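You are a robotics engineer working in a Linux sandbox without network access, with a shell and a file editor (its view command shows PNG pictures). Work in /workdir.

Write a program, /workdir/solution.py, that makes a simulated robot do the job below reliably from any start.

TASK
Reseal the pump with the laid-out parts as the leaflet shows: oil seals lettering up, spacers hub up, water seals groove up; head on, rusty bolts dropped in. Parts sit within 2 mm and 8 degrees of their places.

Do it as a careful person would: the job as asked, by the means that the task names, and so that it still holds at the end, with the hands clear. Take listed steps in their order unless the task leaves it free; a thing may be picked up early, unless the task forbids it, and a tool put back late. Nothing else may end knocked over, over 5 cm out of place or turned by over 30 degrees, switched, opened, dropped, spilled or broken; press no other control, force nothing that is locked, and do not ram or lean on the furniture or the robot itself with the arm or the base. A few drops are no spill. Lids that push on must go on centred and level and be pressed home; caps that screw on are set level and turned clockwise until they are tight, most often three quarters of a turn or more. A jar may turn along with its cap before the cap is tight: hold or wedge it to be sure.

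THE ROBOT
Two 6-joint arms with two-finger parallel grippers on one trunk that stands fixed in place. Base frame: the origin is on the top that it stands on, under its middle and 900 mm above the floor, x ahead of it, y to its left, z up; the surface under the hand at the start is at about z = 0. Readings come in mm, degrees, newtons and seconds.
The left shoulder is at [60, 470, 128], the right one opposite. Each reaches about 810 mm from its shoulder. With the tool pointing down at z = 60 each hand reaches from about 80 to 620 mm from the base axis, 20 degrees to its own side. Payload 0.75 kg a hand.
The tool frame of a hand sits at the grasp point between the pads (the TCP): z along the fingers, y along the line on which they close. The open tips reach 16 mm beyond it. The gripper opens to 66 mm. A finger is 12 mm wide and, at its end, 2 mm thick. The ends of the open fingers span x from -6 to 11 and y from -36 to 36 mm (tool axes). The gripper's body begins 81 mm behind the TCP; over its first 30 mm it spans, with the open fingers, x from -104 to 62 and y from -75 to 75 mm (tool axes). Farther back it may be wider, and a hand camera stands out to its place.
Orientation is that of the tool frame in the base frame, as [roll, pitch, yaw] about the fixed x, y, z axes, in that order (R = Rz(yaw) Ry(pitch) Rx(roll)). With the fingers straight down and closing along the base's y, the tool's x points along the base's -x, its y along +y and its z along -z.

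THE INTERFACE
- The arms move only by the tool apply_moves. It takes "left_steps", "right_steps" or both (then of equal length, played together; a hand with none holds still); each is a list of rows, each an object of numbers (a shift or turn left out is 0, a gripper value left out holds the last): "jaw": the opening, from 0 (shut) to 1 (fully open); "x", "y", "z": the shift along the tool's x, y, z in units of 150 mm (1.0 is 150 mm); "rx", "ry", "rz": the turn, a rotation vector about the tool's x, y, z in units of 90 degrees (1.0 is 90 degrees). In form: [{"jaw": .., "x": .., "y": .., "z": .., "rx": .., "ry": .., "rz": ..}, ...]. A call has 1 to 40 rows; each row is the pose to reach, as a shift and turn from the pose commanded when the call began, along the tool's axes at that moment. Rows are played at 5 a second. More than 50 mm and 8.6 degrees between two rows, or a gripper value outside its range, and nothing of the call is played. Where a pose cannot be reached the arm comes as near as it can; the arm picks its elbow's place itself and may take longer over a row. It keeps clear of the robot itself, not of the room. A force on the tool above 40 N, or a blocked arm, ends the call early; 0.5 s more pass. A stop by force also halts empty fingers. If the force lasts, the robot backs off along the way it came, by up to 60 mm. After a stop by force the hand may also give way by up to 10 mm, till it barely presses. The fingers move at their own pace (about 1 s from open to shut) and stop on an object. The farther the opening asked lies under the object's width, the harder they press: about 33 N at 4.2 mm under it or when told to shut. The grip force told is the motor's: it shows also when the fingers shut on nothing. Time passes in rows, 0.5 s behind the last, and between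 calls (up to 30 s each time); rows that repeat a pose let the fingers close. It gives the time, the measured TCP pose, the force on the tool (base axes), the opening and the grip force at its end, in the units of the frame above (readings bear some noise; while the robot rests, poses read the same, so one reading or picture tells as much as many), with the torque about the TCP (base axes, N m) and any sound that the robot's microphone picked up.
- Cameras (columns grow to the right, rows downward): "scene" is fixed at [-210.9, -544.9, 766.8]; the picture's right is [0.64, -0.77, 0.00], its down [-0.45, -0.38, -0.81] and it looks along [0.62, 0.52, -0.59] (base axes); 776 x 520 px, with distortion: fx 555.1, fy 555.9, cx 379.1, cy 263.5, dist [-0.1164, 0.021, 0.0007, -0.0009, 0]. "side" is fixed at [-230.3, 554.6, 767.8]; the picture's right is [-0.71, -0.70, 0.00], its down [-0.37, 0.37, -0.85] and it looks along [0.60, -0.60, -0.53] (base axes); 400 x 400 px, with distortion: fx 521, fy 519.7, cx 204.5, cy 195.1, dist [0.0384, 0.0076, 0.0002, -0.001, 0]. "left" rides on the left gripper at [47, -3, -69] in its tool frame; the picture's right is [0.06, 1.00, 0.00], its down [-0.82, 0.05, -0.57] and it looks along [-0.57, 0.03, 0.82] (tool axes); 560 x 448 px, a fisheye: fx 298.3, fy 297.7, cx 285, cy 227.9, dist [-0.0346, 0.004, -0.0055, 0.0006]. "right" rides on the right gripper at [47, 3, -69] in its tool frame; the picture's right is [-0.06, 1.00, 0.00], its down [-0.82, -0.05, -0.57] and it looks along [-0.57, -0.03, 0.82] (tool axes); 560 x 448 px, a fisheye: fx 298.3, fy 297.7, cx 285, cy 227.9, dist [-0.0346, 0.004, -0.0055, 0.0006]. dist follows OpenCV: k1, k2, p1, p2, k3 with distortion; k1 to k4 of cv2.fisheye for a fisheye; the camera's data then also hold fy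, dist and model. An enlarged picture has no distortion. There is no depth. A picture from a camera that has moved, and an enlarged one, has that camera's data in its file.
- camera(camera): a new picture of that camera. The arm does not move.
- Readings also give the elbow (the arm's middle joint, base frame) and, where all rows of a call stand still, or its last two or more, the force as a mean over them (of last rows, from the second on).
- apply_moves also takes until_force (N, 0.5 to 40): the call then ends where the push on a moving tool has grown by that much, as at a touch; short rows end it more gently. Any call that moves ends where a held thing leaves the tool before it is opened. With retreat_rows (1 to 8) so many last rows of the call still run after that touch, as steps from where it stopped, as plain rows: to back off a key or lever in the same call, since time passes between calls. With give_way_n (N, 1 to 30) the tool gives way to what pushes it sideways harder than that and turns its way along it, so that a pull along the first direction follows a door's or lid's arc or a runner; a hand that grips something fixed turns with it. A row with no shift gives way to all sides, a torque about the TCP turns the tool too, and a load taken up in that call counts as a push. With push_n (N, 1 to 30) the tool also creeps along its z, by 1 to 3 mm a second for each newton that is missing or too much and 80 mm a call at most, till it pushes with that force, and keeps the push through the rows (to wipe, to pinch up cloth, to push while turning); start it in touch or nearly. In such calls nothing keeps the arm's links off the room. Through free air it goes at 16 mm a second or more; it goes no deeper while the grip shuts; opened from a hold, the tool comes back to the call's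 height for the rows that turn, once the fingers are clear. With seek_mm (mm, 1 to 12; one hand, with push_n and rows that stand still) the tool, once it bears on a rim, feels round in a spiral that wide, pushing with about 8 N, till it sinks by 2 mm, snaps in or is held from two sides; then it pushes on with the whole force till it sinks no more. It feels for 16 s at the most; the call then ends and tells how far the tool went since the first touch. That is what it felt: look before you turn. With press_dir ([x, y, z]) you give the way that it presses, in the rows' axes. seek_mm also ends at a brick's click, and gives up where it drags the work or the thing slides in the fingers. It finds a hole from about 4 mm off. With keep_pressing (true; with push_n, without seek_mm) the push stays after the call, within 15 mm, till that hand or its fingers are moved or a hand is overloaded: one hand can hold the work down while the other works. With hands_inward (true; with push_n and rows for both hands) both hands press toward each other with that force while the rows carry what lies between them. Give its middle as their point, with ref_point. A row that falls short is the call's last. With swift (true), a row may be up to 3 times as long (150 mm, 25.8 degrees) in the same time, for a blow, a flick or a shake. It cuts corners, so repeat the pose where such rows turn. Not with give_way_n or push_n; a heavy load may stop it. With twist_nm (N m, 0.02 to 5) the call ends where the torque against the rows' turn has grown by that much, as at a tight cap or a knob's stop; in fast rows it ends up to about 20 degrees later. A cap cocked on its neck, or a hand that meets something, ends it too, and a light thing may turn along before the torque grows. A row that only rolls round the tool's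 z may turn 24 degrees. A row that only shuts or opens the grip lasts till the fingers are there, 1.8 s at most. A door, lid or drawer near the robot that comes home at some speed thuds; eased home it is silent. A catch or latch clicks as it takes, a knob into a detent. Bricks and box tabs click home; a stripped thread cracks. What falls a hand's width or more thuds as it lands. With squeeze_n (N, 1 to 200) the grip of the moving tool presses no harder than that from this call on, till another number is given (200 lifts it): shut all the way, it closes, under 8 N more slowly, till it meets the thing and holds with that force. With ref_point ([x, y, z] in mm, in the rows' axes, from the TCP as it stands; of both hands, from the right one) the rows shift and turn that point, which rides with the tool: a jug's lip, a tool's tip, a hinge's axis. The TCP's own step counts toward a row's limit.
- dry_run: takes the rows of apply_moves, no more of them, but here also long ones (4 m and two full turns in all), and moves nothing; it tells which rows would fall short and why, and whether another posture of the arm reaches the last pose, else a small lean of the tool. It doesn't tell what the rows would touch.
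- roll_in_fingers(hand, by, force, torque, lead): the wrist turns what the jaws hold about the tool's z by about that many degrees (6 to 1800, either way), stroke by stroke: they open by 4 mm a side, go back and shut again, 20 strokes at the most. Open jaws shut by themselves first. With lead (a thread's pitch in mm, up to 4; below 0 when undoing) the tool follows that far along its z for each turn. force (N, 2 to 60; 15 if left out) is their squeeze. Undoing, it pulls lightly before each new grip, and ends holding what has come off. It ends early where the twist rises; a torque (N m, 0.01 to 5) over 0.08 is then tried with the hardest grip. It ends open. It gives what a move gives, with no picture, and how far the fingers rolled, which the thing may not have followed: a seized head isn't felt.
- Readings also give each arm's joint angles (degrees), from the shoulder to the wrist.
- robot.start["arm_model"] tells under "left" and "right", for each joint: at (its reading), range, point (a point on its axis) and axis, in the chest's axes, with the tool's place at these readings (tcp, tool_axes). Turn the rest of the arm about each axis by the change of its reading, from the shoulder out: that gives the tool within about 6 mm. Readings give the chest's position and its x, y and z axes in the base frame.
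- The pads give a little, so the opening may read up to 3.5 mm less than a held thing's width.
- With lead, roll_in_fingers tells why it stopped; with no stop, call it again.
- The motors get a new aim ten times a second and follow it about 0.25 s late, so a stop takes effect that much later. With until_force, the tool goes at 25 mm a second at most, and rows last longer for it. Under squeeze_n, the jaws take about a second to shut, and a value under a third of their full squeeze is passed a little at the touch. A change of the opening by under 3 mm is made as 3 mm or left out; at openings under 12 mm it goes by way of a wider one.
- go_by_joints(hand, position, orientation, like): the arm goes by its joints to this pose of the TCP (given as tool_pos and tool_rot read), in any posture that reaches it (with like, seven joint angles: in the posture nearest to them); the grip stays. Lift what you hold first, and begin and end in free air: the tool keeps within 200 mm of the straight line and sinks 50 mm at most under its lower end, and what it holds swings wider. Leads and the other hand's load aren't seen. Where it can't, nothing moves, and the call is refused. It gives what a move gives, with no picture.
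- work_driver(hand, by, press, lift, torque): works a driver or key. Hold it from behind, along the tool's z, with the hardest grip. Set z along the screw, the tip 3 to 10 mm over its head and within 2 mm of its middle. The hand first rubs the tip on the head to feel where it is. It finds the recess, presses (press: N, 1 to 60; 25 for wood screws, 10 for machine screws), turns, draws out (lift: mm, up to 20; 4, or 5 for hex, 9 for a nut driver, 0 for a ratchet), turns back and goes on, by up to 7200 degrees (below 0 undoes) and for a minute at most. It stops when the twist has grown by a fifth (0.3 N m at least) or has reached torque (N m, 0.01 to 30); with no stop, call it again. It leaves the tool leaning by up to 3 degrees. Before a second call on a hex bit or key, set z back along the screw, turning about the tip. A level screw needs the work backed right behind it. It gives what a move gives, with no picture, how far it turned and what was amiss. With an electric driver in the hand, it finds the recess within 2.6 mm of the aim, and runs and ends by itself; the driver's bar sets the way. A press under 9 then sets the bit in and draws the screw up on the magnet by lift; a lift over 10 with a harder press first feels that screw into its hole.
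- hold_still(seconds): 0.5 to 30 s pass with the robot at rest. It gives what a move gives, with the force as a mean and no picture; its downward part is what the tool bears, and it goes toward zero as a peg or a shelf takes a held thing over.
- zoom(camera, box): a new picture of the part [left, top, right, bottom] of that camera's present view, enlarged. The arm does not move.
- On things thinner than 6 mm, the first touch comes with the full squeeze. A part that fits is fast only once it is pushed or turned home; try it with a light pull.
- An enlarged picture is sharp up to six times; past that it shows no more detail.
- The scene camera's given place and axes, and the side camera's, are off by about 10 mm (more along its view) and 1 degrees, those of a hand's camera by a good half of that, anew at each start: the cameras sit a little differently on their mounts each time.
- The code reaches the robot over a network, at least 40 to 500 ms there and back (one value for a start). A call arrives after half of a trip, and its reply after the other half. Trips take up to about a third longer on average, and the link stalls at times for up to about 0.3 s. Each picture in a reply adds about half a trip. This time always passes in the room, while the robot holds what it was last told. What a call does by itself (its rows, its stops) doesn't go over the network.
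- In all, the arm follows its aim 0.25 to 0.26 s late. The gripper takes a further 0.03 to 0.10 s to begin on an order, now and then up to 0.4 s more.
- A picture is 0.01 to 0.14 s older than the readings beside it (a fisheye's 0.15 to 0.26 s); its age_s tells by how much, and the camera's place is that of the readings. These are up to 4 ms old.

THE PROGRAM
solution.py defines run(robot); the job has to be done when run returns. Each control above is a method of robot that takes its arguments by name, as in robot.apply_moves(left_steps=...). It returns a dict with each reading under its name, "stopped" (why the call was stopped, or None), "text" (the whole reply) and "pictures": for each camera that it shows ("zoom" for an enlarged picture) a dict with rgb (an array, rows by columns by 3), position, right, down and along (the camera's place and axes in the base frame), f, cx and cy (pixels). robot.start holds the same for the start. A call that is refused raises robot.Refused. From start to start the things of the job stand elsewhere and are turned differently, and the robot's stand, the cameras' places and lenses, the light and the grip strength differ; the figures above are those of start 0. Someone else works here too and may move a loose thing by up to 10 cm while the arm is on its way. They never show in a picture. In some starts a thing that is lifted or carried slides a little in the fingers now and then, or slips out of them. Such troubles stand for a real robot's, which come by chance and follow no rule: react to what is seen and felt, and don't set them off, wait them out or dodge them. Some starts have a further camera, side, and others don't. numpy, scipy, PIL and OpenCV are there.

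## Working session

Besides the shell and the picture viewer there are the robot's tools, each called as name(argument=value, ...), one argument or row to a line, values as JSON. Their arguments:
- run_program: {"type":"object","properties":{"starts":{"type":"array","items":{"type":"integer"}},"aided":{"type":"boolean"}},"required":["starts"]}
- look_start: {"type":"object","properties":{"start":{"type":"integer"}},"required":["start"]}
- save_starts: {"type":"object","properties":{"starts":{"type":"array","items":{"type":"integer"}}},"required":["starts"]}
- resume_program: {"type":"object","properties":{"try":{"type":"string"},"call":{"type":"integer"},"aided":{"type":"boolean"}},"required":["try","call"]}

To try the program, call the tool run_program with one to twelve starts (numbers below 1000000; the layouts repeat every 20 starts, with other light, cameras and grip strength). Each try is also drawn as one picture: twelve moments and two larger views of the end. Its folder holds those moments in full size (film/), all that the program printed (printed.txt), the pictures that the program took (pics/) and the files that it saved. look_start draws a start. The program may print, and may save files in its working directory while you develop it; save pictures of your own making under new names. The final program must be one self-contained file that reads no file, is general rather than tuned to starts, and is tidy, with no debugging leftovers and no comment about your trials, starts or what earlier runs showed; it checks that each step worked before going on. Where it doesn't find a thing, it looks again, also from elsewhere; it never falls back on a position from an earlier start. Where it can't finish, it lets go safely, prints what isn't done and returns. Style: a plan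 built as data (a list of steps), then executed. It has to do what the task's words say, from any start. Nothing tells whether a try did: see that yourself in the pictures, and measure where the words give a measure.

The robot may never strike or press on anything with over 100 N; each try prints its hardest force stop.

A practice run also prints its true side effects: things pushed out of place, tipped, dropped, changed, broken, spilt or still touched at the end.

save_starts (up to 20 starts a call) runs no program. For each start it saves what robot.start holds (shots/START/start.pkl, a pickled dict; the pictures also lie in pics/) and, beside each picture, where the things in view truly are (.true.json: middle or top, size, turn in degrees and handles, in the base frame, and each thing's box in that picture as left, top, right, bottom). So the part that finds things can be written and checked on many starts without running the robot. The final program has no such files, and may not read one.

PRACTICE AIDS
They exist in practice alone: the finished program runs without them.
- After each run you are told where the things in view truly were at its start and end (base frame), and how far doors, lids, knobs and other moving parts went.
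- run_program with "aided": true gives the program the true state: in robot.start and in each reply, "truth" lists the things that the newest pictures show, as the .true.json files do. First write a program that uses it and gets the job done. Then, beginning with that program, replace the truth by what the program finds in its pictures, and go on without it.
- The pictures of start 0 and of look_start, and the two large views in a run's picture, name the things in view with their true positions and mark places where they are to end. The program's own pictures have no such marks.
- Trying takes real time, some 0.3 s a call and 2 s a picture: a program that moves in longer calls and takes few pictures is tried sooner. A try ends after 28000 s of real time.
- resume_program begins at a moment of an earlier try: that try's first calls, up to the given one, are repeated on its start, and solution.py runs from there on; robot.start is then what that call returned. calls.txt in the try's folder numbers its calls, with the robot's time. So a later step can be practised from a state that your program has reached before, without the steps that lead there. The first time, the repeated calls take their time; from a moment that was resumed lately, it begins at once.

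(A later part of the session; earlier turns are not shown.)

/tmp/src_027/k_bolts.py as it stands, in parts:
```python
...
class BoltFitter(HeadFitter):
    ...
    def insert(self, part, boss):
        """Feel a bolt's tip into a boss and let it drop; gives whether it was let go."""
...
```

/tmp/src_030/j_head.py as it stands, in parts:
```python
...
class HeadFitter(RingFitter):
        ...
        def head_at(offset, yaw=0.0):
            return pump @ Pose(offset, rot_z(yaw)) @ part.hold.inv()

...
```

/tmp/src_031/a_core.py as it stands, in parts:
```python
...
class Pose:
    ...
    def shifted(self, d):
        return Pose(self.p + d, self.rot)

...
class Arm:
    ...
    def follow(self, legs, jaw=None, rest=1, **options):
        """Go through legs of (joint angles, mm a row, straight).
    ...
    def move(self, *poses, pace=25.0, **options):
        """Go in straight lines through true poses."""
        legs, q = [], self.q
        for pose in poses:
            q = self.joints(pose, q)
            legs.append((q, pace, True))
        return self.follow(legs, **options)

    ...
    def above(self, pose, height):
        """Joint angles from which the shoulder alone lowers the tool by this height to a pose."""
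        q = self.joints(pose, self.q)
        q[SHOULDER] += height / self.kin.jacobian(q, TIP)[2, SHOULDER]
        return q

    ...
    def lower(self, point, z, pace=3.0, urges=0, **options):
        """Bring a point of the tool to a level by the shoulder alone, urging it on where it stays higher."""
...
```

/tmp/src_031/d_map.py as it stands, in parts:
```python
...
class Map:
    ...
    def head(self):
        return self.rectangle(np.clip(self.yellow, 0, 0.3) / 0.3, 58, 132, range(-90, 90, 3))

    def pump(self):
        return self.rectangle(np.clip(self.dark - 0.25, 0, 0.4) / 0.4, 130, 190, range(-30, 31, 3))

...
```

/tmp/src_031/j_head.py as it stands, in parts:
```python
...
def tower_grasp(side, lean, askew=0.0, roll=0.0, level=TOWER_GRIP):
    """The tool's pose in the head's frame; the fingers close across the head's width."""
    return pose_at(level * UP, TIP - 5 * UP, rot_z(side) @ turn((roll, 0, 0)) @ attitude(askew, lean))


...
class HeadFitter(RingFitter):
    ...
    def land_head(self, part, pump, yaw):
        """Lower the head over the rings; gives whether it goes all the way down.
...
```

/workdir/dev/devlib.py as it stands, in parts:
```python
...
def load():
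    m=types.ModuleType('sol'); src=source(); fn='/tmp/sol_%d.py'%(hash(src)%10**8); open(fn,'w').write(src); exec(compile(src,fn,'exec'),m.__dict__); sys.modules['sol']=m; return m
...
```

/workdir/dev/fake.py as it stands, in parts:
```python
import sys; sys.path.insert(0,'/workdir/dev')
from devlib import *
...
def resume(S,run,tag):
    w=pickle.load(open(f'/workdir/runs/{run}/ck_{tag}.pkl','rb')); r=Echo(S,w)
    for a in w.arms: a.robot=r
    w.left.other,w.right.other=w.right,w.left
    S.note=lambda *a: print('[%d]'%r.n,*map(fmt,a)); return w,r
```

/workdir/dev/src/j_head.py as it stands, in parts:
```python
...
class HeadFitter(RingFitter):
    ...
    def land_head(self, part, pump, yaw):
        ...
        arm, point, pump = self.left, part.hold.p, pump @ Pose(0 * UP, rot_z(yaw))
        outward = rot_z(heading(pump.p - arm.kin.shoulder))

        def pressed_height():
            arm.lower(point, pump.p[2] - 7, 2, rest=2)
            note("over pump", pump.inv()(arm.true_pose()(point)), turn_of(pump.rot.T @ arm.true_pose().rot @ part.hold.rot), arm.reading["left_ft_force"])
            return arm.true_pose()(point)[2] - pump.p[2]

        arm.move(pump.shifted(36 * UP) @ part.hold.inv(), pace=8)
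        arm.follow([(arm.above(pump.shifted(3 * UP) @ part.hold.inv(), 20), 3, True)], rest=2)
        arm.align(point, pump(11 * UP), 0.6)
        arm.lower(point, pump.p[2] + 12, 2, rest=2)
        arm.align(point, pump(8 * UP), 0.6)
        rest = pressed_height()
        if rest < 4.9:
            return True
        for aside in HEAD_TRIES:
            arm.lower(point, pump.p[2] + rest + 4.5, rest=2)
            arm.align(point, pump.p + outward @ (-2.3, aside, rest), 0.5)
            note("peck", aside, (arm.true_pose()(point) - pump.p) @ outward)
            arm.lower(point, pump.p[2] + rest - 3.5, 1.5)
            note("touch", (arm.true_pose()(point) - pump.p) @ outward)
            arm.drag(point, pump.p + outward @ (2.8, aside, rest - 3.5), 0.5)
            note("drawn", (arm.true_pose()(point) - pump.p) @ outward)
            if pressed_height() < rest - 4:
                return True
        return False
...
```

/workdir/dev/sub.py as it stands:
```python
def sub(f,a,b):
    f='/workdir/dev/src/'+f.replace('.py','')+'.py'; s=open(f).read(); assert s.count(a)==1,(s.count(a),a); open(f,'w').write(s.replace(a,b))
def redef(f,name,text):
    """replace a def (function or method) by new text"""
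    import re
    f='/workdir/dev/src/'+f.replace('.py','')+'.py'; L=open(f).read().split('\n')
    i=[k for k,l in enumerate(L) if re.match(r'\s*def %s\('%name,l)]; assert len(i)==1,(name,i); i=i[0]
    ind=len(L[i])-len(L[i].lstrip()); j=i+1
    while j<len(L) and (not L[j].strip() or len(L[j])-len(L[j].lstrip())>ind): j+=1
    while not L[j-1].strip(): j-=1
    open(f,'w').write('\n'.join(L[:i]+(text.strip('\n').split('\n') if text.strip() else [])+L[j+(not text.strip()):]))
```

```bash
cd /workdir; cat > /tmp/ed.py <<'E'
import sys; sys.path.insert(0,'/workdir/dev')
from sub import *
sub('j_head','''            arm.lower(point, pump.p[2] + rest + 4.5, rest=2)
''','''            arm.follow([(arm.above(head_at(rest), 5.5), 3, True)], rest=2)
''')
sub('j_head','''        arm.move(pump.shifted(36 * UP) @ part.hold.inv(), pace=8)
        arm.follow([(arm.above(pump.shifted(3 * UP) @ part.hold.inv(), 20), 3, True)], rest=2)
''','''        arm.move(head_at(36), pace=8)
        arm.follow([(arm.above(head_at(3), 20), 3, True)], rest=2)
''')
sub('j_head','''        def pressed_height():
''','''        def head_at(height):
            return pump.shifted(height * UP) @ part.hold.inv()

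        def pressed_height():
''')
E
python /tmp/ed.py; python - <<'E'
import sys; sys.path.insert(0,'/workdir/dev')
from fake import *
S=load(); w,r=resume(S,'030_start41','w'); head=w.head
g=S.tower_grasp(-90,-5,level=S.DEEP_GRIP); head.hold=g.inv(); w.left.load=11
w.go(w.left,w.pump.shifted(w.pump.rot@(-74,0,42))@g)
r.floor=(w.pump.shifted(7.6*S.UP)@g)(S.TIP)[2]
print(w.land_head(head,w.pump,1.2))
E
rm -r /tmp/src_031; cp -r dev/src /tmp/src_031
```

```text
[10] over pump [-3.37  2.24  7.71] [ 1.66  1.84 -0.75] [9.40 -6.60 -0.40]
[13] peck 0 [-1.29  0.27 18.02]
[14] touch [-3.09 -0.02  7.65]
[15] drawn [-3.07 -1.01  7.68]
[16] over pump [-8.43  4.93  7.85] [ 3.23  5.09 -0.34] [9.40 -6.60 -0.40]
[19] peck -1.40 [-1.29 -1.13 17.98]
[20] touch [-3.09 -1.42  7.65]
[21] drawn [-3.07 -2.37  7.68]
[22] over pump [-9.26  3.91  7.85] [ 3.37  4.97 -0.65] [9.40 -6.60 -0.40]
[24] peck 1.40 [-1.29  1.63 17.95]
[25] touch [-3.08  1.34  7.65]
[26] drawn [-3.06  0.42  7.68]
[27] over pump [-7.51  6.04  7.85] [ 3.48  4.87 -0.41] [9.40 -6.60 -0.40]
[30] peck -2.80 [-1.28 -2.54 18.05]
[31] touch [-3.09 -2.82  7.65]
[32] drawn [-3.08 -3.76  7.68]
[33] over pump [-10.16   2.83   7.86] [ 3.12  5.19 -0.57] [9.40 -6.60 -0.40]
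[36] peck 2.80 [-1.29  3.08 17.89]
[37] touch [-3.08  2.79  7.65]
[38] drawn [-3.06  1.77  7.68]
[39] over pump [-6.63  7.09  7.84] [ 3.73  4.65 -0.5 ] [9.40 -6.60 -0.40]
False
```

run_program(
  starts=[41,46,48,49,50,51,52,54,55,57,58,59],
)

```text
start 41: the program ran to its end; ended at 1423 s after 703 calls; force stops 0; side effects: none; picture: runs/031_start41/film.png
truly, at the start (base frame, mm): oil seal middle [324.0, -214.0, 2.0], turned -2.0 degrees; oil seal middle [276.0, -209.0, 2.0], turned 106.0 degrees; oil seal middle [318.0, -80.0, 4.0], turned 34.0 degrees; clean brass spacer middle [543.0, -61.0, 4.0], turned -45.0 degrees; clean brass spacer middle [452.0, 40.0, 4.0], turned 134.0 degrees; scuffed brass spacer middle [463.0, -279.0, 4.0], turned 82.0 degrees; water seal middle [217.0, 67.0, 3.0], turned -147.0 degrees; water seal middle [390.0, -218.0, 3.0], turned 125.0 degrees; water seal middle [365.0, 61.0, 3.0], turned -22.0 degrees; brass pump head middle [561.0, 75.0, 24.0], turned 42.0 degrees; rusty bolt middle [475.0, -30.0, 4.0], turned 13.0 degrees; rusty bolt middle [322.0, 21.0, 4.0], turned -4.0 degrees; rusty bolt middle [285.0, -20.0, 4.0], turned -172.0 degrees; rusty bolt middle [227.0, 15.0, 4.0], turned -86.0 degrees; rusty bolt middle [319.0, -133.0, 4.0], turned -80.0 degrees; right pump plunger middle [390.0, 180.0, 84.0], slid to -3.5 (shut -4.0, open 4.0)
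truly, at the end (base frame, mm): oil seal middle [390.0, 240.0, 84.0], turned 97.0 degrees; oil seal middle [390.0, 210.0, 84.0], turned -155.0 degrees; oil seal middle [390.0, 180.0, 84.0], turned 114.0 degrees; clean brass spacer middle [391.0, 240.0, 91.0], turned -68.0 degrees; clean brass spacer middle [391.0, 210.0, 91.0], turned 98.0 degrees; scuffed brass spacer middle [391.0, 180.0, 91.0], turned -149.0 degrees; water seal middle [394.0, 241.0, 99.0], turned -114.0 degrees; water seal middle [390.0, 210.0, 97.0], turned 26.0 degrees; brass pump head middle [391.0, 211.0, 106.0], turned -90.0 degrees; rusty bolt middle [475.0, -30.0, 4.0], turned 13.0 degrees; rusty bolt middle [322.0, 21.0, 4.0], turned -4.0 degrees; rusty bolt middle [285.0, -20.0, 4.0], turned -172.0 degrees; rusty bolt middle [228.0, 15.0, 4.0], turned -157.0 degrees; rusty bolt middle [319.0, -133.0, 4.0], turned -80.0 degrees; tiny o-ring middle [216.0, -423.0, 5.0], turned -78.0 degrees; white sorting tray middle [216.0, -423.0, 9.0], turned -78.0 degrees
truly, parts that move: right pump plunger slides from -4 (shut) to 4 (open) mm: -3.5 at the start, -4.2 to -3.5 on the way, -4.2 at the end; torn carton flap turns from 0 (shut) to 120 (open) degrees: -0 at the start, -0 to -0 on the way, -0 at the end; middle pump plunger slides from -4 (shut) to 4 (open) mm: 3.5 at the start, -4.2 to 3.5 on the way, -4.2 at the end; pump hand wheel turns from 0 (shut) to 360 (open) degrees: 0 at the start, 0 to 0 on the way, 0 at the end; left pump plunger slides from -4 (shut) to 4 (open) mm: -0 at the start, -4.2 to -0 on the way, -4.1 at the end
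.........X calls 703 real 2497 cpu 84 rss 371

start 46: the program ran to its end; ended at 1181 s after 609 calls; force stops 0; side effects: none; picture: runs/031_start46/film.png
truly, at the start (base frame, mm): oil seal middle [379.0, 84.0, 2.0], turned 142.0 degrees; oil seal middle [223.0, 1.0, 4.0], turned -49.0 degrees; oil seal middle [298.0, -168.0, 2.0], turned 160.0 degrees; clean brass spacer middle [267.0, 96.0, 4.0], turned 45.0 degrees; clean brass spacer middle [223.0, -142.0, 4.0], turned 71.0 degrees; scuffed brass spacer middle [413.0, 28.0, 4.0], turned -52.0 degrees; water seal middle [226.0, -46.0, 3.0], turned 171.0 degrees; water seal middle [461.0, 64.0, 3.0], turned 39.0 degrees; water seal middle [239.0, -292.0, 3.0], turned 13.0 degrees; brass pump head middle [548.0, 14.0, 24.0], turned -80.0 degrees; rusty bolt middle [452.0, -62.0, 4.0], turned 20.0 degrees; rusty bolt middle [434.0, -11.0, 4.0], turned -2.0 degrees; rusty bolt middle [386.0, -72.0, 4.0], turned 168.0 degrees; rusty bolt middle [300.0, 7.0, 4.0], turned -90.0 degrees; rusty bolt middle [340.0, -141.0, 4.0], turned -86.0 degrees; middle pump plunger middle [390.0, 210.0, 91.0], slid to 3.5 (shut -4.0, open 4.0)
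truly, at the end (base frame, mm): oil seal middle [390.0, 210.0, 84.0], turned 72.0 degrees; oil seal middle [390.0, 180.0, 84.0], turned -62.0 degrees; oil seal middle [390.0, 240.0, 84.0], turned -96.0 degrees; clean brass spacer middle [390.0, 210.0, 91.0], turned 83.0 degrees; clean brass spacer middle [390.0, 240.0, 91.0], turned 173.0 degrees; scuffed brass spacer middle [390.0, 180.0, 91.0], turned -68.0 degrees; water seal middle [390.0, 180.0, 97.0], turned -137.0 degrees; water seal middle [390.0, 210.0, 97.0], turned -6.0 degrees; water seal middle [390.0, 240.0, 97.0], turned 113.0 degrees; brass pump head middle [389.0, 211.0, 106.0], turned -90.0 degrees; rusty bolt middle [367.0, 264.0, 92.0], turned 78.0 degrees; rusty bolt middle [412.0, 265.0, 92.0], turned -148.0 degrees; rusty bolt middle [367.0, 156.0, 92.0], turned 56.0 degrees; rusty bolt middle [412.0, 157.0, 92.0], turned -147.0 degrees; rusty bolt middle [368.0, 210.0, 92.0], turned 57.0 degrees; tiny o-ring middle [229.0, -427.0, 5.0], turned -72.0 degrees
truly, parts that move: middle pump plunger slides from -4 (shut) to 4 (open) mm: 3.5 at the start, -4.2 to 3.5 on the way, -4.2 at the end; pump hand wheel turns from 0 (shut) to 360 (open) degrees: 0 at the start, 0 to 0 on the way, 0 at the end; torn carton flap turns from 0 (shut) to 120 (open) degrees: -0 at the start, -0 to -0 on the way, 0 at the end; right pump plunger slides from -4 (shut) to 4 (open) mm: -3.5 at the start, -4.2 to -3.5 on the way, -4.2 at the end; left pump plunger slides from -4 (shut) to 4 (open) mm: -0 at the start, -4.2 to -0 on the way, -4.2 at the end
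................ calls 609 real 2310 cpu 50 rss 349

start 48: the program ran to its end; ended at 1276 s after 648 calls; force stops 0; side effects: none; picture: runs/031_start48/film.png
truly, at the start (base frame, mm): oil seal middle [471.0, 186.0, 2.0], turned 75.0 degrees; oil seal middle [554.0, 6.0, 2.0], turned -28.0 degrees; oil seal middle [399.0, -120.0, 2.0], turned -103.0 degrees; clean brass spacer middle [268.0, 127.0, 4.0], turned -87.0 degrees; clean brass spacer middle [401.0, 112.0, 4.0], turned 98.0 degrees; scuffed brass spacer middle [561.0, 195.0, 4.0], turned -43.0 degrees; water seal middle [311.0, -42.0, 3.0], turned -63.0 degrees; water seal middle [264.0, 55.0, 3.0], turned -101.0 degrees; water seal middle [344.0, -104.0, 3.0], turned 137.0 degrees; brass pump head middle [509.0, 113.0, 24.0], turned 2.0 degrees; rusty bolt middle [494.0, 25.0, 4.0], turned 12.0 degrees; rusty bolt middle [329.0, 116.0, 4.0], turned -2.0 degrees; rusty bolt middle [270.0, 90.0, 4.0], turned 180.0 degrees; rusty bolt middle [219.0, 115.0, 4.0], turned -93.0 degrees; rusty bolt middle [222.0, 24.0, 4.0], turned -100.0 degrees; middle pump plunger middle [390.0, 310.0, 91.0], slid to 3.5 (shut -4.0, open 4.0)
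truly, at the end (base frame, mm): oil seal middle [390.0, 280.0, 84.0], turned 106.0 degrees; oil seal middle [390.0, 310.0, 84.0], turned 23.0 degrees; oil seal middle [390.0, 340.0, 84.0], turned -17.0 degrees; clean brass spacer middle [390.0, 310.0, 91.0], turned -37.0 degrees; clean brass spacer middle [390.0, 340.0, 91.0], turned 143.0 degrees; scuffed brass spacer middle [390.0, 280.0, 91.0], turned -103.0 degrees; water seal middle [390.0, 310.0, 97.0], turned -83.0 degrees; water seal middle [391.0, 280.0, 98.0], turned -137.0 degrees; water seal middle [390.0, 340.0, 97.0], turned -114.0 degrees; brass pump head middle [390.0, 311.0, 106.0], turned -90.0 degrees; rusty bolt middle [368.0, 310.0, 92.0], turned 56.0 degrees; rusty bolt middle [367.0, 256.0, 92.0], turned 79.0 degrees; rusty bolt middle [412.0, 364.0, 92.0], turned -56.0 degrees; rusty bolt middle [412.0, 256.0, 92.0], turned -169.0 degrees; rusty bolt middle [368.0, 364.0, 92.0], turned 56.0 degrees; valve plug middle [390.0, 341.0, 133.0], turned -90.0 degrees
truly, parts that move: middle pump plunger slides from -4 (shut) to 4 (open) mm: 3.5 at the start, -4.2 to 3.5 on the way, -4.2 at the end; left pump plunger slides from -4 (shut) to 4 (open) mm: -0 at the start, -4.2 to -0 on the way, -4.2 at the end; torn carton flap turns from 0 (shut) to 120 (open) degrees: -0 at the start, -0 to -0 on the way, -0 at the end; right pump plunger slides from -4 (shut) to 4 (open) mm: -3.5 at the start, -4.2 to -3.5 on the way, -4.2 at the end
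................ calls 648 real 2814 cpu 54 rss 347

start 49: the program ran to its end; ended at 1252 s after 590 calls; force stops 0; side effects: none; picture: runs/031_start49/film.png
truly, at the start (base frame, mm): oil seal middle [460.0, 74.0, 2.0], turned 117.0 degrees; oil seal middle [445.0, 28.0, 2.0], turned 37.0 degrees; oil seal middle [384.0, 26.0, 2.0], turned 160.0 degrees; clean brass spacer middle [387.0, 73.0, 4.0], turned -37.0 degrees; clean brass spacer middle [246.0, -146.0, 4.0], turned 136.0 degrees; scuffed brass spacer middle [337.0, -196.0, 4.0], turned 27.0 degrees; water seal middle [281.0, 93.0, 3.0], turned -146.0 degrees; water seal middle [497.0, -225.0, 3.0], turned 56.0 degrees; water seal middle [237.0, -213.0, 3.0], turned -12.0 degrees; brass pump head middle [561.0, 59.0, 24.0], turned -170.0 degrees; rusty bolt middle [407.0, -44.0, 4.0], turned -24.0 degrees; rusty bolt middle [330.0, 11.0, 4.0], turned 20.0 degrees; rusty bolt middle [274.0, 2.0, 4.0], turned -175.0 degrees; rusty bolt middle [213.0, 11.0, 4.0], turned -94.0 degrees; rusty bolt middle [223.0, -56.0, 4.0], turned -92.0 degrees; left pump plunger middle [390.0, 240.0, 87.0], slid to -0.0 (shut -4.0, open 4.0)
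truly, at the end (base frame, mm): oil seal middle [390.0, 210.0, 84.0], turned 46.0 degrees; oil seal middle [390.0, 240.0, 84.0], turned -7.0 degrees; oil seal middle [390.0, 180.0, 84.0], turned 149.0 degrees; clean brass spacer middle [390.0, 210.0, 91.0], turned -112.0 degrees; clean brass spacer middle [390.0, 240.0, 91.0], turned -126.0 degrees; scuffed brass spacer middle [390.0, 180.0, 91.0], turned 127.0 degrees; water seal middle [390.0, 180.0, 97.0], turned -115.0 degrees; water seal middle [390.0, 240.0, 97.0], turned -176.0 degrees; water seal middle [390.0, 210.0, 97.0], turned 49.0 degrees; brass pump head middle [390.0, 211.0, 106.0], turned -90.0 degrees; rusty bolt middle [368.0, 210.0, 92.0], turned 36.0 degrees; rusty bolt middle [368.0, 156.0, 92.0], turned 35.0 degrees; rusty bolt middle [412.0, 264.0, 92.0], turned -145.0 degrees; rusty bolt middle [412.0, 156.0, 92.0], turned -122.0 degrees; rusty bolt middle [368.0, 264.0, 92.0], turned 57.0 degrees; tiny o-ring middle [230.0, -421.0, 5.0], turned -72.0 degrees
truly, parts that move: left pump plunger slides from -4 (shut) to 4 (open) mm: -0 at the start, -4.2 to -0 on the way, -4.2 at the end; pump hand wheel turns from 0 (shut) to 360 (open) degrees: 0 at the start, 0 to 0 on the way, 0 at the end; torn carton flap turns from 0 (shut) to 120 (open) degrees: -0 at the start, -0 to -0 on the way, -0 at the end; middle pump plunger slides from -4 (shut) to 4 (open) mm: 3.5 at the start, -4.2 to 3.5 on the way, -4.2 at the end; right pump plunger slides from -4 (shut) to 4 (open) mm: -3.5 at the start, -4.2 to -3.5 on the way, -4.2 at the end
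................ calls 590 real 2381 cpu 49 rss 347

start 50: the program ran to its end; ended at 1613 s after 761 calls; force stops 2, the hardest at 40 N; side effects: none; picture: runs/031_start50/film.png
truly, at the start (base frame, mm): oil seal middle [329.0, -211.0, 2.0], turned -171.0 degrees; oil seal middle [478.0, 38.0, 2.0], turned 149.0 degrees; oil seal middle [273.0, -170.0, 2.0], turned 35.0 degrees; clean brass spacer middle [427.0, -85.0, 4.0], turned 97.0 degrees; clean brass spacer middle [329.0, -3.0, 4.0], turned 83.0 degrees; scuffed brass spacer middle [416.0, -9.0, 4.0], turned -29.0 degrees; water seal middle [216.0, 33.0, 3.0], turned -169.0 degrees; water seal middle [237.0, -273.0, 3.0], turned -116.0 degrees; water seal middle [387.0, -261.0, 3.0], turned 116.0 degrees; brass pump head middle [527.0, -82.0, 24.0], turned -2.0 degrees; rusty bolt middle [389.0, -128.0, 4.0], turned -8.0 degrees; rusty bolt middle [375.0, 39.0, 4.0], turned -2.0 degrees; rusty bolt middle [280.0, -48.0, 4.0], turned 178.0 degrees; rusty bolt middle [222.0, -35.0, 4.0], turned -93.0 degrees; rusty bolt middle [221.0, -144.0, 4.0], turned -75.0 degrees; right pump plunger middle [390.0, 130.0, 84.0], slid to -3.5 (shut -4.0, open 4.0)
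truly, at the end (base frame, mm): oil seal middle [390.0, 190.0, 84.0], turned -114.0 degrees; oil seal middle [390.0, 130.0, 84.0], turned -170.0 degrees; oil seal middle [390.0, 160.0, 84.0], turned 118.0 degrees; clean brass spacer middle [390.0, 190.0, 91.0], turned -174.0 degrees; clean brass spacer middle [390.0, 159.0, 91.0], turned 145.0 degrees; scuffed brass spacer middle [390.0, 130.0, 91.0], turned -65.0 degrees; water seal middle [409.0, 139.0, 89.0], turned -103.0 degrees; water seal middle [293.0, 178.0, 28.0], turned 177.0 degrees; water seal middle [323.0, 208.0, 9.0], turned -97.0 degrees; brass pump head middle [283.0, 172.0, 25.0], turned -86.0 degrees; rusty bolt middle [389.0, -128.0, 4.0], turned -8.0 degrees; rusty bolt middle [375.0, 39.0, 4.0], turned -2.0 degrees; rusty bolt middle [280.0, -48.0, 4.0], turned 178.0 degrees; rusty bolt middle [222.0, -35.0, 4.0], turned -93.0 degrees; rusty bolt middle [221.0, -144.0, 4.0], turned -75.0 degrees; valve plug middle [260.0, 170.0, 11.0], turned -86.0 degrees
truly, parts that move: right pump plunger slides from -4 (shut) to 4 (open) mm: -3.5 at the start, -4.2 to -3.5 on the way, -4.2 at the end; torn carton flap turns from 0 (shut) to 120 (open) degrees: -0 at the start, -0 to -0 on the way, -0 at the end; left pump plunger slides from -4 (shut) to 4 (open) mm: -0 at the start, -4.2 to -0 on the way, -4.2 at the end; middle pump plunger slides from -4 (shut) to 4 (open) mm: 3.5 at the start, -4.2 to 3.5 on the way, -4.2 at the end
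.........XT calls 761 real 3481 cpu 83 rss 347

start 51: the program ran to its end; ended at 1620 s after 682 calls; force stops 0; side effects: none; picture: runs/031_start51/film.png
truly, at the start (base frame, mm): oil seal middle [288.0, 89.0, 2.0], turned 20.0 degrees; oil seal middle [453.0, -220.0, 2.0], turned -148.0 degrees; oil seal middle [354.0, -275.0, 2.0], turned 6.0 degrees; clean brass spacer middle [468.0, 77.0, 4.0], turned -144.0 degrees; clean brass spacer middle [447.0, 23.0, 4.0], turned -171.0 degrees; scuffed brass spacer middle [431.0, -26.0, 4.0], turned -87.0 degrees; water seal middle [351.0, -25.0, 4.0], turned -98.0 degrees; water seal middle [304.0, -181.0, 3.0], turned -134.0 degrees; water seal middle [382.0, 74.0, 3.0], turned 27.0 degrees; brass pump head middle [562.0, 4.0, 24.0], turned 79.0 degrees; rusty bolt middle [472.0, -79.0, 4.0], turned 7.0 degrees; rusty bolt middle [370.0, 24.0, 4.0], turned 4.0 degrees; rusty bolt middle [284.0, 28.0, 4.0], turned 178.0 degrees; rusty bolt middle [220.0, 23.0, 4.0], turned -69.0 degrees; rusty bolt middle [225.0, -73.0, 4.0], turned -82.0 degrees; middle pump plunger middle [390.0, 210.0, 91.0], slid to 3.5 (shut -4.0, open 4.0)
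truly, at the end (base frame, mm): oil seal middle [390.0, 180.0, 84.0], turned 38.0 degrees; oil seal middle [390.0, 210.0, 84.0], turned -18.0 degrees; oil seal middle [390.0, 240.0, 84.0], turned 138.0 degrees; clean brass spacer middle [390.0, 210.0, 91.0], turned 143.0 degrees; clean brass spacer middle [390.0, 240.0, 91.0], turned 155.0 degrees; scuffed brass spacer middle [390.0, 180.0, 91.0], turned -22.0 degrees; water seal middle [390.0, 210.0, 97.0], turned -156.0 degrees; water seal middle [390.0, 240.0, 97.0], turned -35.0 degrees; water seal middle [390.0, 180.0, 97.0], turned 66.0 degrees; brass pump head middle [390.0, 210.0, 106.0], turned -90.0 degrees; rusty bolt middle [368.0, 210.0, 92.0], turned 34.0 degrees; rusty bolt middle [368.0, 156.0, 92.0], turned 56.0 degrees; rusty bolt middle [412.0, 264.0, 92.0], turned -79.0 degrees; rusty bolt middle [412.0, 156.0, 92.0], turned -101.0 degrees; rusty bolt middle [367.0, 264.0, 92.0], turned 56.0 degrees; valve plug middle [390.0, 240.0, 133.0], turned -90.0 degrees
truly, parts that move: middle pump plunger slides from -4 (shut) to 4 (open) mm: 3.5 at the start, -4.2 to 3.5 on the way, -4.2 at the end; torn carton flap turns from 0 (shut) to 120 (open) degrees: -0 at the start, -0 to -0 on the way, -0 at the end; pump hand wheel turns from 0 (shut) to 360 (open) degrees: 0 at the start, 0 to 0 on the way, 0 at the end; left pump plunger slides from -4 (shut) to 4 (open) mm: -0 at the start, -4.2 to -0 on the way, -4.2 at the end; right pump plunger slides from -4 (shut) to 4 (open) mm: -3.5 at the start, -4.2 to -3.5 on the way, -4.2 at the end
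................ calls 682 real 2818 cpu 58 rss 347

start 52: the program ran to its end; ended at 1432 s after 659 calls; force stops 0; side effects: none; picture: runs/031_start52/film.png
truly, at the start (base frame, mm): oil seal middle [346.0, -165.0, 2.0], turned 93.0 degrees; oil seal middle [265.0, -184.0, 2.0], turned 132.0 degrees; oil seal middle [429.0, 63.0, 2.0], turned -132.0 degrees; clean brass spacer middle [481.0, -129.0, 4.0], turned -175.0 degrees; clean brass spacer middle [397.0, 175.0, 4.0], turned 135.0 degrees; scuffed brass spacer middle [304.0, -112.0, 4.0], turned 102.0 degrees; water seal middle [271.0, 85.0, 3.0], turned -84.0 degrees; water seal middle [278.0, 189.0, 3.0], turned -153.0 degrees; water seal middle [221.0, -11.0, 3.0], turned 85.0 degrees; brass pump head middle [518.0, 149.0, 24.0], turned 105.0 degrees; rusty bolt middle [478.0, 23.0, 4.0], turned -4.0 degrees; rusty bolt middle [354.0, 130.0, 4.0], turned -1.0 degrees; rusty bolt middle [299.0, 123.0, 4.0], turned -179.0 degrees; rusty bolt middle [219.0, 116.0, 4.0], turned -67.0 degrees; rusty bolt middle [215.0, 57.0, 4.0], turned -68.0 degrees; right pump plunger middle [390.0, 280.0, 84.0], slid to -3.5 (shut -4.0, open 4.0)
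truly, at the end (base frame, mm): oil seal middle [390.0, 310.0, 84.0], turned -166.0 degrees; oil seal middle [390.0, 340.0, 84.0], turned -125.0 degrees; oil seal middle [390.0, 280.0, 84.0], turned -141.0 degrees; clean brass spacer middle [390.0, 340.0, 91.0], turned -81.0 degrees; scuffed brass spacer middle [390.0, 280.0, 91.0], turned -158.0 degrees; water seal middle [390.0, 280.0, 97.0], turned -142.0 degrees; brass pump head middle [389.0, 310.0, 106.0], turned -90.0 degrees; rusty bolt middle [368.0, 310.0, 92.0], turned 34.0 degrees; rusty bolt middle [367.0, 364.0, 92.0], turned 79.0 degrees; rusty bolt middle [412.0, 364.0, 92.0], turned -101.0 degrees; rusty bolt middle [412.0, 256.0, 92.0], turned -101.0 degrees; rusty bolt middle [367.0, 256.0, 92.0], turned 79.0 degrees; valve plug middle [389.0, 340.0, 133.0], turned -90.0 degrees; valve plug middle [389.0, 310.0, 133.0], turned -90.0 degrees; left pump plunger middle [390.0, 340.0, 83.0], slid to -4.2 (shut -4.0, open 4.0); valve plug middle [389.0, 280.0, 133.0], turned -90.0 degrees
truly, parts that move: right pump plunger slides from -4 (shut) to 4 (open) mm: -3.5 at the start, -4.2 to -3.5 on the way, -4.1 at the end; left pump plunger slides from -4 (shut) to 4 (open) mm: -0 at the start, -4.2 to -0 on the way, -4.2 at the end; torn carton flap turns from 0 (shut) to 120 (open) degrees: -0 at the start, -0 to -0 on the way, -0 at the end; middle pump plunger slides from -4 (shut) to 4 (open) mm: 3.5 at the start, -4.2 to 3.5 on the way, -4.2 at the end; press ram slides from 0 (shut) to 50 (open) mm: -0 at the start, -0 to -0 on the way, -0 at the end
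................ calls 659 real 2655 cpu 68 rss 353

start 54: the program ran to its end; ended at 1225 s after 587 calls; force stops 0; side effects: none; picture: runs/031_start54/film.png
truly, at the start (base frame, mm): oil seal middle [411.0, 182.0, 2.0], turned 56.0 degrees; oil seal middle [261.0, -119.0, 2.0], turned -174.0 degrees; oil seal middle [375.0, 43.0, 2.0], turned 27.0 degrees; clean brass spacer middle [533.0, -103.0, 4.0], turned 34.0 degrees; clean brass spacer middle [414.0, 129.0, 4.0], turned 133.0 degrees; scuffed brass spacer middle [561.0, -17.0, 4.0], turned -92.0 degrees; water seal middle [275.0, -162.0, 3.0], turned -40.0 degrees; water seal middle [223.0, -29.0, 3.0], turned 101.0 degrees; water seal middle [533.0, 112.0, 3.0], turned -82.0 degrees; brass pump head middle [543.0, 186.0, 24.0], turned -174.0 degrees; rusty bolt middle [510.0, 36.0, 4.0], turned 25.0 degrees; rusty bolt middle [480.0, 107.0, 4.0], turned 17.0 degrees; rusty bolt middle [271.0, 123.0, 4.0], turned 179.0 degrees; rusty bolt middle [227.0, 120.0, 4.0], turned -96.0 degrees; rusty bolt middle [217.0, 47.0, 4.0], turned -66.0 degrees; middle pump plunger middle [390.0, 310.0, 91.0], slid to 3.5 (shut -4.0, open 4.0)
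truly, at the end (base frame, mm): oil seal middle [390.0, 280.0, 84.0], turned -35.0 degrees; oil seal middle [390.0, 340.0, 84.0], turned -69.0 degrees; oil seal middle [390.0, 310.0, 84.0], turned 77.0 degrees; clean brass spacer middle [390.0, 339.0, 91.0], turned 20.0 degrees; clean brass spacer middle [390.0, 310.0, 91.0], turned 173.0 degrees; scuffed brass spacer middle [390.0, 280.0, 91.0], turned -83.0 degrees; water seal middle [390.0, 340.0, 97.0], turned 58.0 degrees; water seal middle [390.0, 280.0, 97.0], turned 100.0 degrees; water seal middle [390.0, 310.0, 97.0], turned -128.0 degrees; brass pump head middle [572.0, 160.0, 24.0], turned -173.0 degrees; rusty bolt middle [510.0, 36.0, 4.0], turned 25.0 degrees; rusty bolt middle [480.0, 107.0, 4.0], turned 17.0 degrees; rusty bolt middle [271.0, 123.0, 4.0], turned 179.0 degrees; rusty bolt middle [227.0, 120.0, 4.0], turned -96.0 degrees; rusty bolt middle [217.0, 47.0, 4.0], turned -66.0 degrees; left pump plunger middle [390.0, 340.0, 83.0], slid to -4.2 (shut -4.0, open 4.0)
truly, parts that move: middle pump plunger slides from -4 (shut) to 4 (open) mm: 3.5 at the start, -4.2 to 3.5 on the way, -4.2 at the end; left pump plunger slides from -4 (shut) to 4 (open) mm: -0 at the start, -4.2 to -0 on the way, -4.2 at the end; torn carton flap turns from 0 (shut) to 120 (open) degrees: -0 at the start, -0 to -0 on the way, -0 at the end; right pump plunger slides from -4 (shut) to 4 (open) mm: -3.5 at the start, -4.2 to -3.5 on the way, -4.2 at the end; press ram slides from 0 (shut) to 50 (open) mm: -0 at the start, -0 to -0 on the way, -0 at the end
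.........X calls 587 real 2067 cpu 73 rss 347

start 55: the program ran to its end; ended at 1361 s after 615 calls; force stops 0; side effects: none; picture: runs/031_start55/film.png
truly, at the start (base frame, mm): oil seal middle [223.0, -113.0, 2.0], turned -62.0 degrees; oil seal middle [395.0, 8.0, 2.0], turned -83.0 degrees; oil seal middle [523.0, -62.0, 2.0], turned 7.0 degrees; clean brass spacer middle [288.0, -80.0, 6.0], turned -49.0 degrees; clean brass spacer middle [245.0, -161.0, 4.0], turned 160.0 degrees; scuffed brass spacer middle [388.0, 69.0, 4.0], turned -89.0 degrees; water seal middle [347.0, -79.0, 4.0], turned 169.0 degrees; water seal middle [539.0, 78.0, 3.0], turned 138.0 degrees; water seal middle [479.0, 94.0, 3.0], turned 81.0 degrees; brass pump head middle [534.0, 11.0, 24.0], turned -4.0 degrees; rusty bolt middle [396.0, -32.0, 4.0], turned 5.0 degrees; rusty bolt middle [310.0, 20.0, 4.0], turned -3.0 degrees; rusty bolt middle [276.0, -22.0, 4.0], turned -178.0 degrees; rusty bolt middle [260.0, 22.0, 4.0], turned -87.0 degrees; rusty bolt middle [212.0, 4.0, 4.0], turned -97.0 degrees; right pump plunger middle [390.0, 180.0, 84.0], slid to -3.5 (shut -4.0, open 4.0)
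truly, at the end (base frame, mm): oil seal middle [390.0, 210.0, 84.0], turned 8.0 degrees; oil seal middle [390.0, 180.0, 84.0], turned -103.0 degrees; oil seal middle [390.0, 240.0, 84.0], turned -17.0 degrees; clean brass spacer middle [390.0, 210.0, 91.0], turned -68.0 degrees; clean brass spacer middle [390.0, 240.0, 91.0], turned -98.0 degrees; scuffed brass spacer middle [390.0, 180.0, 91.0], turned -149.0 degrees; water seal middle [390.0, 210.0, 97.0], turned -142.0 degrees; water seal middle [390.0, 240.0, 97.0], turned -151.0 degrees; water seal middle [390.0, 180.0, 97.0], turned -20.0 degrees; brass pump head middle [390.0, 211.0, 106.0], turned -90.0 degrees; rusty bolt middle [368.0, 210.0, 92.0], turned 41.0 degrees; rusty bolt middle [368.0, 156.0, 92.0], turned 56.0 degrees; rusty bolt middle [368.0, 264.0, 92.0], turned 56.0 degrees; rusty bolt middle [412.0, 264.0, 92.0], turned -101.0 degrees; rusty bolt middle [412.0, 156.0, 92.0], turned -104.0 degrees; valve plug middle [390.0, 241.0, 133.0], turned -90.0 degrees
truly, parts that move: right pump plunger slides from -4 (shut) to 4 (open) mm: -3.5 at the start, -4.2 to -3.5 on the way, -4.2 at the end; torn carton flap turns from 0 (shut) to 120 (open) degrees: -0 at the start, -0 to -0 on the way, -0 at the end; left pump plunger slides from -4 (shut) to 4 (open) mm: -0 at the start, -4.2 to 4.2 on the way, -4.2 at the end; middle pump plunger slides from -4 (shut) to 4 (open) mm: 3.5 at the start, -4.2 to 3.5 on the way, -4.2 at the end
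................ calls 615 real 2567 cpu 50 rss 346

start 57: the program ran to its end; ended at 1214 s after 535 calls; force stops 0; side effects: none; picture: runs/031_start57/film.png
truly, at the start (base frame, mm): oil seal middle [301.0, -231.0, 2.0], turned 148.0 degrees; oil seal middle [387.0, -24.0, 2.0], turned 88.0 degrees; oil seal middle [274.0, 46.0, 2.0], turned 36.0 degrees; clean brass spacer middle [211.0, -69.0, 4.0], turned 137.0 degrees; clean brass spacer middle [343.0, 125.0, 4.0], turned 59.0 degrees; scuffed brass spacer middle [400.0, 106.0, 4.0], turned 43.0 degrees; water seal middle [253.0, 141.0, 3.0], turned 6.0 degrees; water seal middle [476.0, -164.0, 3.0], turned 79.0 degrees; water seal middle [418.0, 42.0, 3.0], turned -161.0 degrees; brass pump head middle [564.0, 78.0, 24.0], turned 115.0 degrees; rusty bolt middle [467.0, 31.0, 4.0], turned -23.0 degrees; rusty bolt middle [348.0, 63.0, 4.0], turned 4.0 degrees; rusty bolt middle [283.0, 83.0, 4.0], turned 172.0 degrees; rusty bolt middle [225.0, 68.0, 4.0], turned -102.0 degrees; rusty bolt middle [229.0, 10.0, 4.0], turned -80.0 degrees; middle pump plunger middle [390.0, 260.0, 91.0], slid to 3.5 (shut -4.0, open 4.0)
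truly, at the end (base frame, mm): oil seal middle [390.0, 290.0, 84.0], turned -99.0 degrees; oil seal middle [390.0, 260.0, 84.0], turned 58.0 degrees; oil seal middle [390.0, 230.0, 84.0], turned 96.0 degrees; clean brass spacer middle [390.0, 290.0, 91.0], turned -173.0 degrees; clean brass spacer middle [390.0, 260.0, 91.0], turned -7.0 degrees; scuffed brass spacer middle [390.0, 230.0, 91.0], turned 83.0 degrees; water seal middle [390.0, 230.0, 97.0], turned 15.0 degrees; water seal middle [390.0, 290.0, 97.0], turned -174.0 degrees; water seal middle [390.0, 260.0, 97.0], turned 174.0 degrees; brass pump head middle [390.0, 261.0, 106.0], turned -90.0 degrees; rusty bolt middle [368.0, 260.0, 92.0], turned 35.0 degrees; rusty bolt middle [368.0, 314.0, 92.0], turned 79.0 degrees; rusty bolt middle [412.0, 315.0, 92.0], turned -146.0 degrees; rusty bolt middle [412.0, 206.0, 92.0], turned -98.0 degrees; rusty bolt middle [368.0, 206.0, 92.0], turned -10.0 degrees; valve plug middle [390.0, 291.0, 133.0], turned -90.0 degrees
truly, parts that move: middle pump plunger slides from -4 (shut) to 4 (open) mm: 3.5 at the start, -4.2 to 3.5 on the way, -4.2 at the end; left pump plunger slides from -4 (shut) to 4 (open) mm: -0 at the start, -4.2 to -0 on the way, -4 at the end; torn carton flap turns from 0 (shut) to 120 (open) degrees: -0 at the start, -0 to -0 on the way, -0 at the end; right pump plunger slides from -4 (shut) to 4 (open) mm: -3.5 at the start, -4.2 to -3.5 on the way, -4.2 at the end
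................ calls 535 real 2462 cpu 48 rss 346

start 58: the program ran to its end; ended at 1435 s after 624 calls; force stops 0; side effects: none; picture: runs/031_start58/film.png
truly, at the start (base frame, mm): oil seal middle [218.0, -76.0, 2.0], turned -92.0 degrees; oil seal middle [457.0, 3.0, 3.0], turned 43.0 degrees; oil seal middle [442.0, -188.0, 2.0], turned -38.0 degrees; clean brass spacer middle [373.0, -234.0, 4.0], turned -27.0 degrees; clean brass spacer middle [297.0, -120.0, 4.0], turned 35.0 degrees; scuffed brass spacer middle [345.0, 116.0, 4.0], turned 7.0 degrees; water seal middle [441.0, 143.0, 3.0], turned 172.0 degrees; water seal middle [284.0, 14.0, 3.0], turned 81.0 degrees; water seal middle [557.0, 0.0, 3.0], turned -168.0 degrees; brass pump head middle [569.0, 146.0, 24.0], turned -1.0 degrees; rusty bolt middle [422.0, 66.0, 4.0], turned -7.0 degrees; rusty bolt middle [347.0, 70.0, 4.0], turned -23.0 degrees; rusty bolt middle [289.0, 63.0, 4.0], turned 165.0 degrees; rusty bolt middle [210.0, 62.0, 4.0], turned -89.0 degrees; rusty bolt middle [216.0, 6.0, 4.0], turned -71.0 degrees; middle pump plunger middle [390.0, 260.0, 91.0], slid to 3.5 (shut -4.0, open 4.0)
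truly, at the end (base frame, mm): oil seal middle [390.0, 230.0, 84.0], turned -71.0 degrees; oil seal middle [390.0, 260.0, 84.0], turned 141.0 degrees; oil seal middle [390.0, 290.0, 84.0], turned 63.0 degrees; clean brass spacer middle [390.0, 290.0, 91.0], turned 68.0 degrees; clean brass spacer middle [390.0, 260.0, 91.0], turned 137.0 degrees; scuffed brass spacer middle [390.0, 230.0, 91.0], turned -37.0 degrees; water seal middle [390.0, 230.0, 97.0], turned 147.0 degrees; water seal middle [390.0, 260.0, 97.0], turned 91.0 degrees; water seal middle [390.0, 290.0, 97.0], turned -101.0 degrees; brass pump head middle [389.0, 261.0, 106.0], turned -90.0 degrees; rusty bolt middle [368.0, 260.0, 92.0], turned 56.0 degrees; rusty bolt middle [367.0, 206.0, 92.0], turned 56.0 degrees; rusty bolt middle [412.0, 314.0, 92.0], turned -158.0 degrees; rusty bolt middle [412.0, 206.0, 92.0], turned -124.0 degrees; rusty bolt middle [367.0, 314.0, 92.0], turned 79.0 degrees; valve plug middle [389.0, 291.0, 133.0], turned -90.0 degrees
truly, parts that move: middle pump plunger slides from -4 (shut) to 4 (open) mm: 3.5 at the start, -4.2 to 3.5 on the way, -4 at the end; left pump plunger slides from -4 (shut) to 4 (open) mm: -0 at the start, -4.2 to -0 on the way, -4.2 at the end; torn carton flap turns from 0 (shut) to 120 (open) degrees: -0 at the start, -0 to -0 on the way, -0 at the end; right pump plunger slides from -4 (shut) to 4 (open) mm: -3.5 at the start, -4.2 to -3.5 on the way, -4.2 at the end
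................ calls 624 real 2672 cpu 51 rss 347

start 59: the program ran to its end; ended at 1275 s after 620 calls; force stops 0; side effects: none; picture: runs/031_start59/film.png
truly, at the start (base frame, mm): oil seal middle [206.0, -166.0, 2.0], turned -19.0 degrees; oil seal middle [364.0, 57.0, 2.0], turned -58.0 degrees; oil seal middle [503.0, -239.0, 2.0], turned 170.0 degrees; clean brass spacer middle [479.0, 15.0, 4.0], turned -180.0 degrees; clean brass spacer middle [266.0, -52.0, 6.0], turned 171.0 degrees; scuffed brass spacer middle [431.0, 71.0, 4.0], turned 18.0 degrees; water seal middle [298.0, 87.0, 3.0], turned -28.0 degrees; water seal middle [318.0, -221.0, 3.0], turned 72.0 degrees; water seal middle [305.0, -172.0, 3.0], turned -17.0 degrees; brass pump head middle [554.0, 92.0, 24.0], turned -4.0 degrees; rusty bolt middle [418.0, -9.0, 4.0], turned 13.0 degrees; rusty bolt middle [315.0, 25.0, 4.0], turned 8.0 degrees; rusty bolt middle [274.0, -10.0, 4.0], turned 168.0 degrees; rusty bolt middle [221.0, 16.0, 4.0], turned -91.0 degrees; rusty bolt middle [222.0, -86.0, 4.0], turned -75.0 degrees; right pump plunger middle [390.0, 180.0, 84.0], slid to -3.5 (shut -4.0, open 4.0)
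truly, at the end (base frame, mm): oil seal middle [390.0, 210.0, 84.0], turned 65.0 degrees; oil seal middle [390.0, 180.0, 84.0], turned -8.0 degrees; oil seal middle [390.0, 240.0, 84.0], turned -58.0 degrees; clean brass spacer middle [390.0, 240.0, 91.0], turned -83.0 degrees; clean brass spacer middle [390.0, 210.0, 91.0], turned 128.0 degrees; scuffed brass spacer middle [390.0, 180.0, 91.0], turned -38.0 degrees; water seal middle [390.0, 180.0, 97.0], turned -8.0 degrees; water seal middle [390.0, 240.0, 97.0], turned 138.0 degrees; water seal middle [390.0, 210.0, 97.0], turned 50.0 degrees; brass pump head middle [390.0, 211.0, 106.0], turned -90.0 degrees; rusty bolt middle [368.0, 210.0, 92.0], turned 34.0 degrees; rusty bolt middle [412.0, 264.0, 92.0], turned -101.0 degrees; rusty bolt middle [368.0, 156.0, 92.0], turned 56.0 degrees; rusty bolt middle [412.0, 156.0, 92.0], turned -101.0 degrees; rusty bolt middle [368.0, 264.0, 92.0], turned 79.0 degrees; tiny o-ring middle [227.0, -459.0, 5.0], turned -88.0 degrees
truly, parts that move: right pump plunger slides from -4 (shut) to 4 (open) mm: -3.5 at the start, -4.2 to -3.5 on the way, -4.2 at the end; torn carton flap turns from 0 (shut) to 120 (open) degrees: -0 at the start, -0 to -0 on the way, -0 at the end; middle pump plunger slides from -4 (shut) to 4 (open) mm: 3.5 at the start, -4.2 to 3.5 on the way, -4.2 at the end; left pump plunger slides from -4 (shut) to 4 (open) mm: -0 at the start, -4.2 to -0 on the way, -4.2 at the end
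................ calls 620 real 2483 cpu 53 rss 347
```

```bash
cd /workdir; ls; ls runs | tail -20; wc -l dev/src/*
```

```text
dev
mont.py
pics
runs
shots
solution.py
start0
030_start40
030_start41
030_start42
030_start43
030_start44
030_start45
030_start46
030_start47
031_start41
031_start46
031_start48
031_start49
031_start50
031_start51
031_start52
031_start54
031_start55
031_start57
031_start58
031_start59
   670 dev/src/a_core.py
   183 dev/src/b_edges.py
   158 dev/src/c_parts.py
   123 dev/src/d_map.py
   210 dev/src/e_see.py
   112 dev/src/f_bench.py
   188 dev/src/g_stock.py
   215 dev/src/h_handle.py
   176 dev/src/i_rings.py
   271 dev/src/j_head.py
   150 dev/src/k_bolts.py
    64 dev/src/z_plan.py
  2520 total
```

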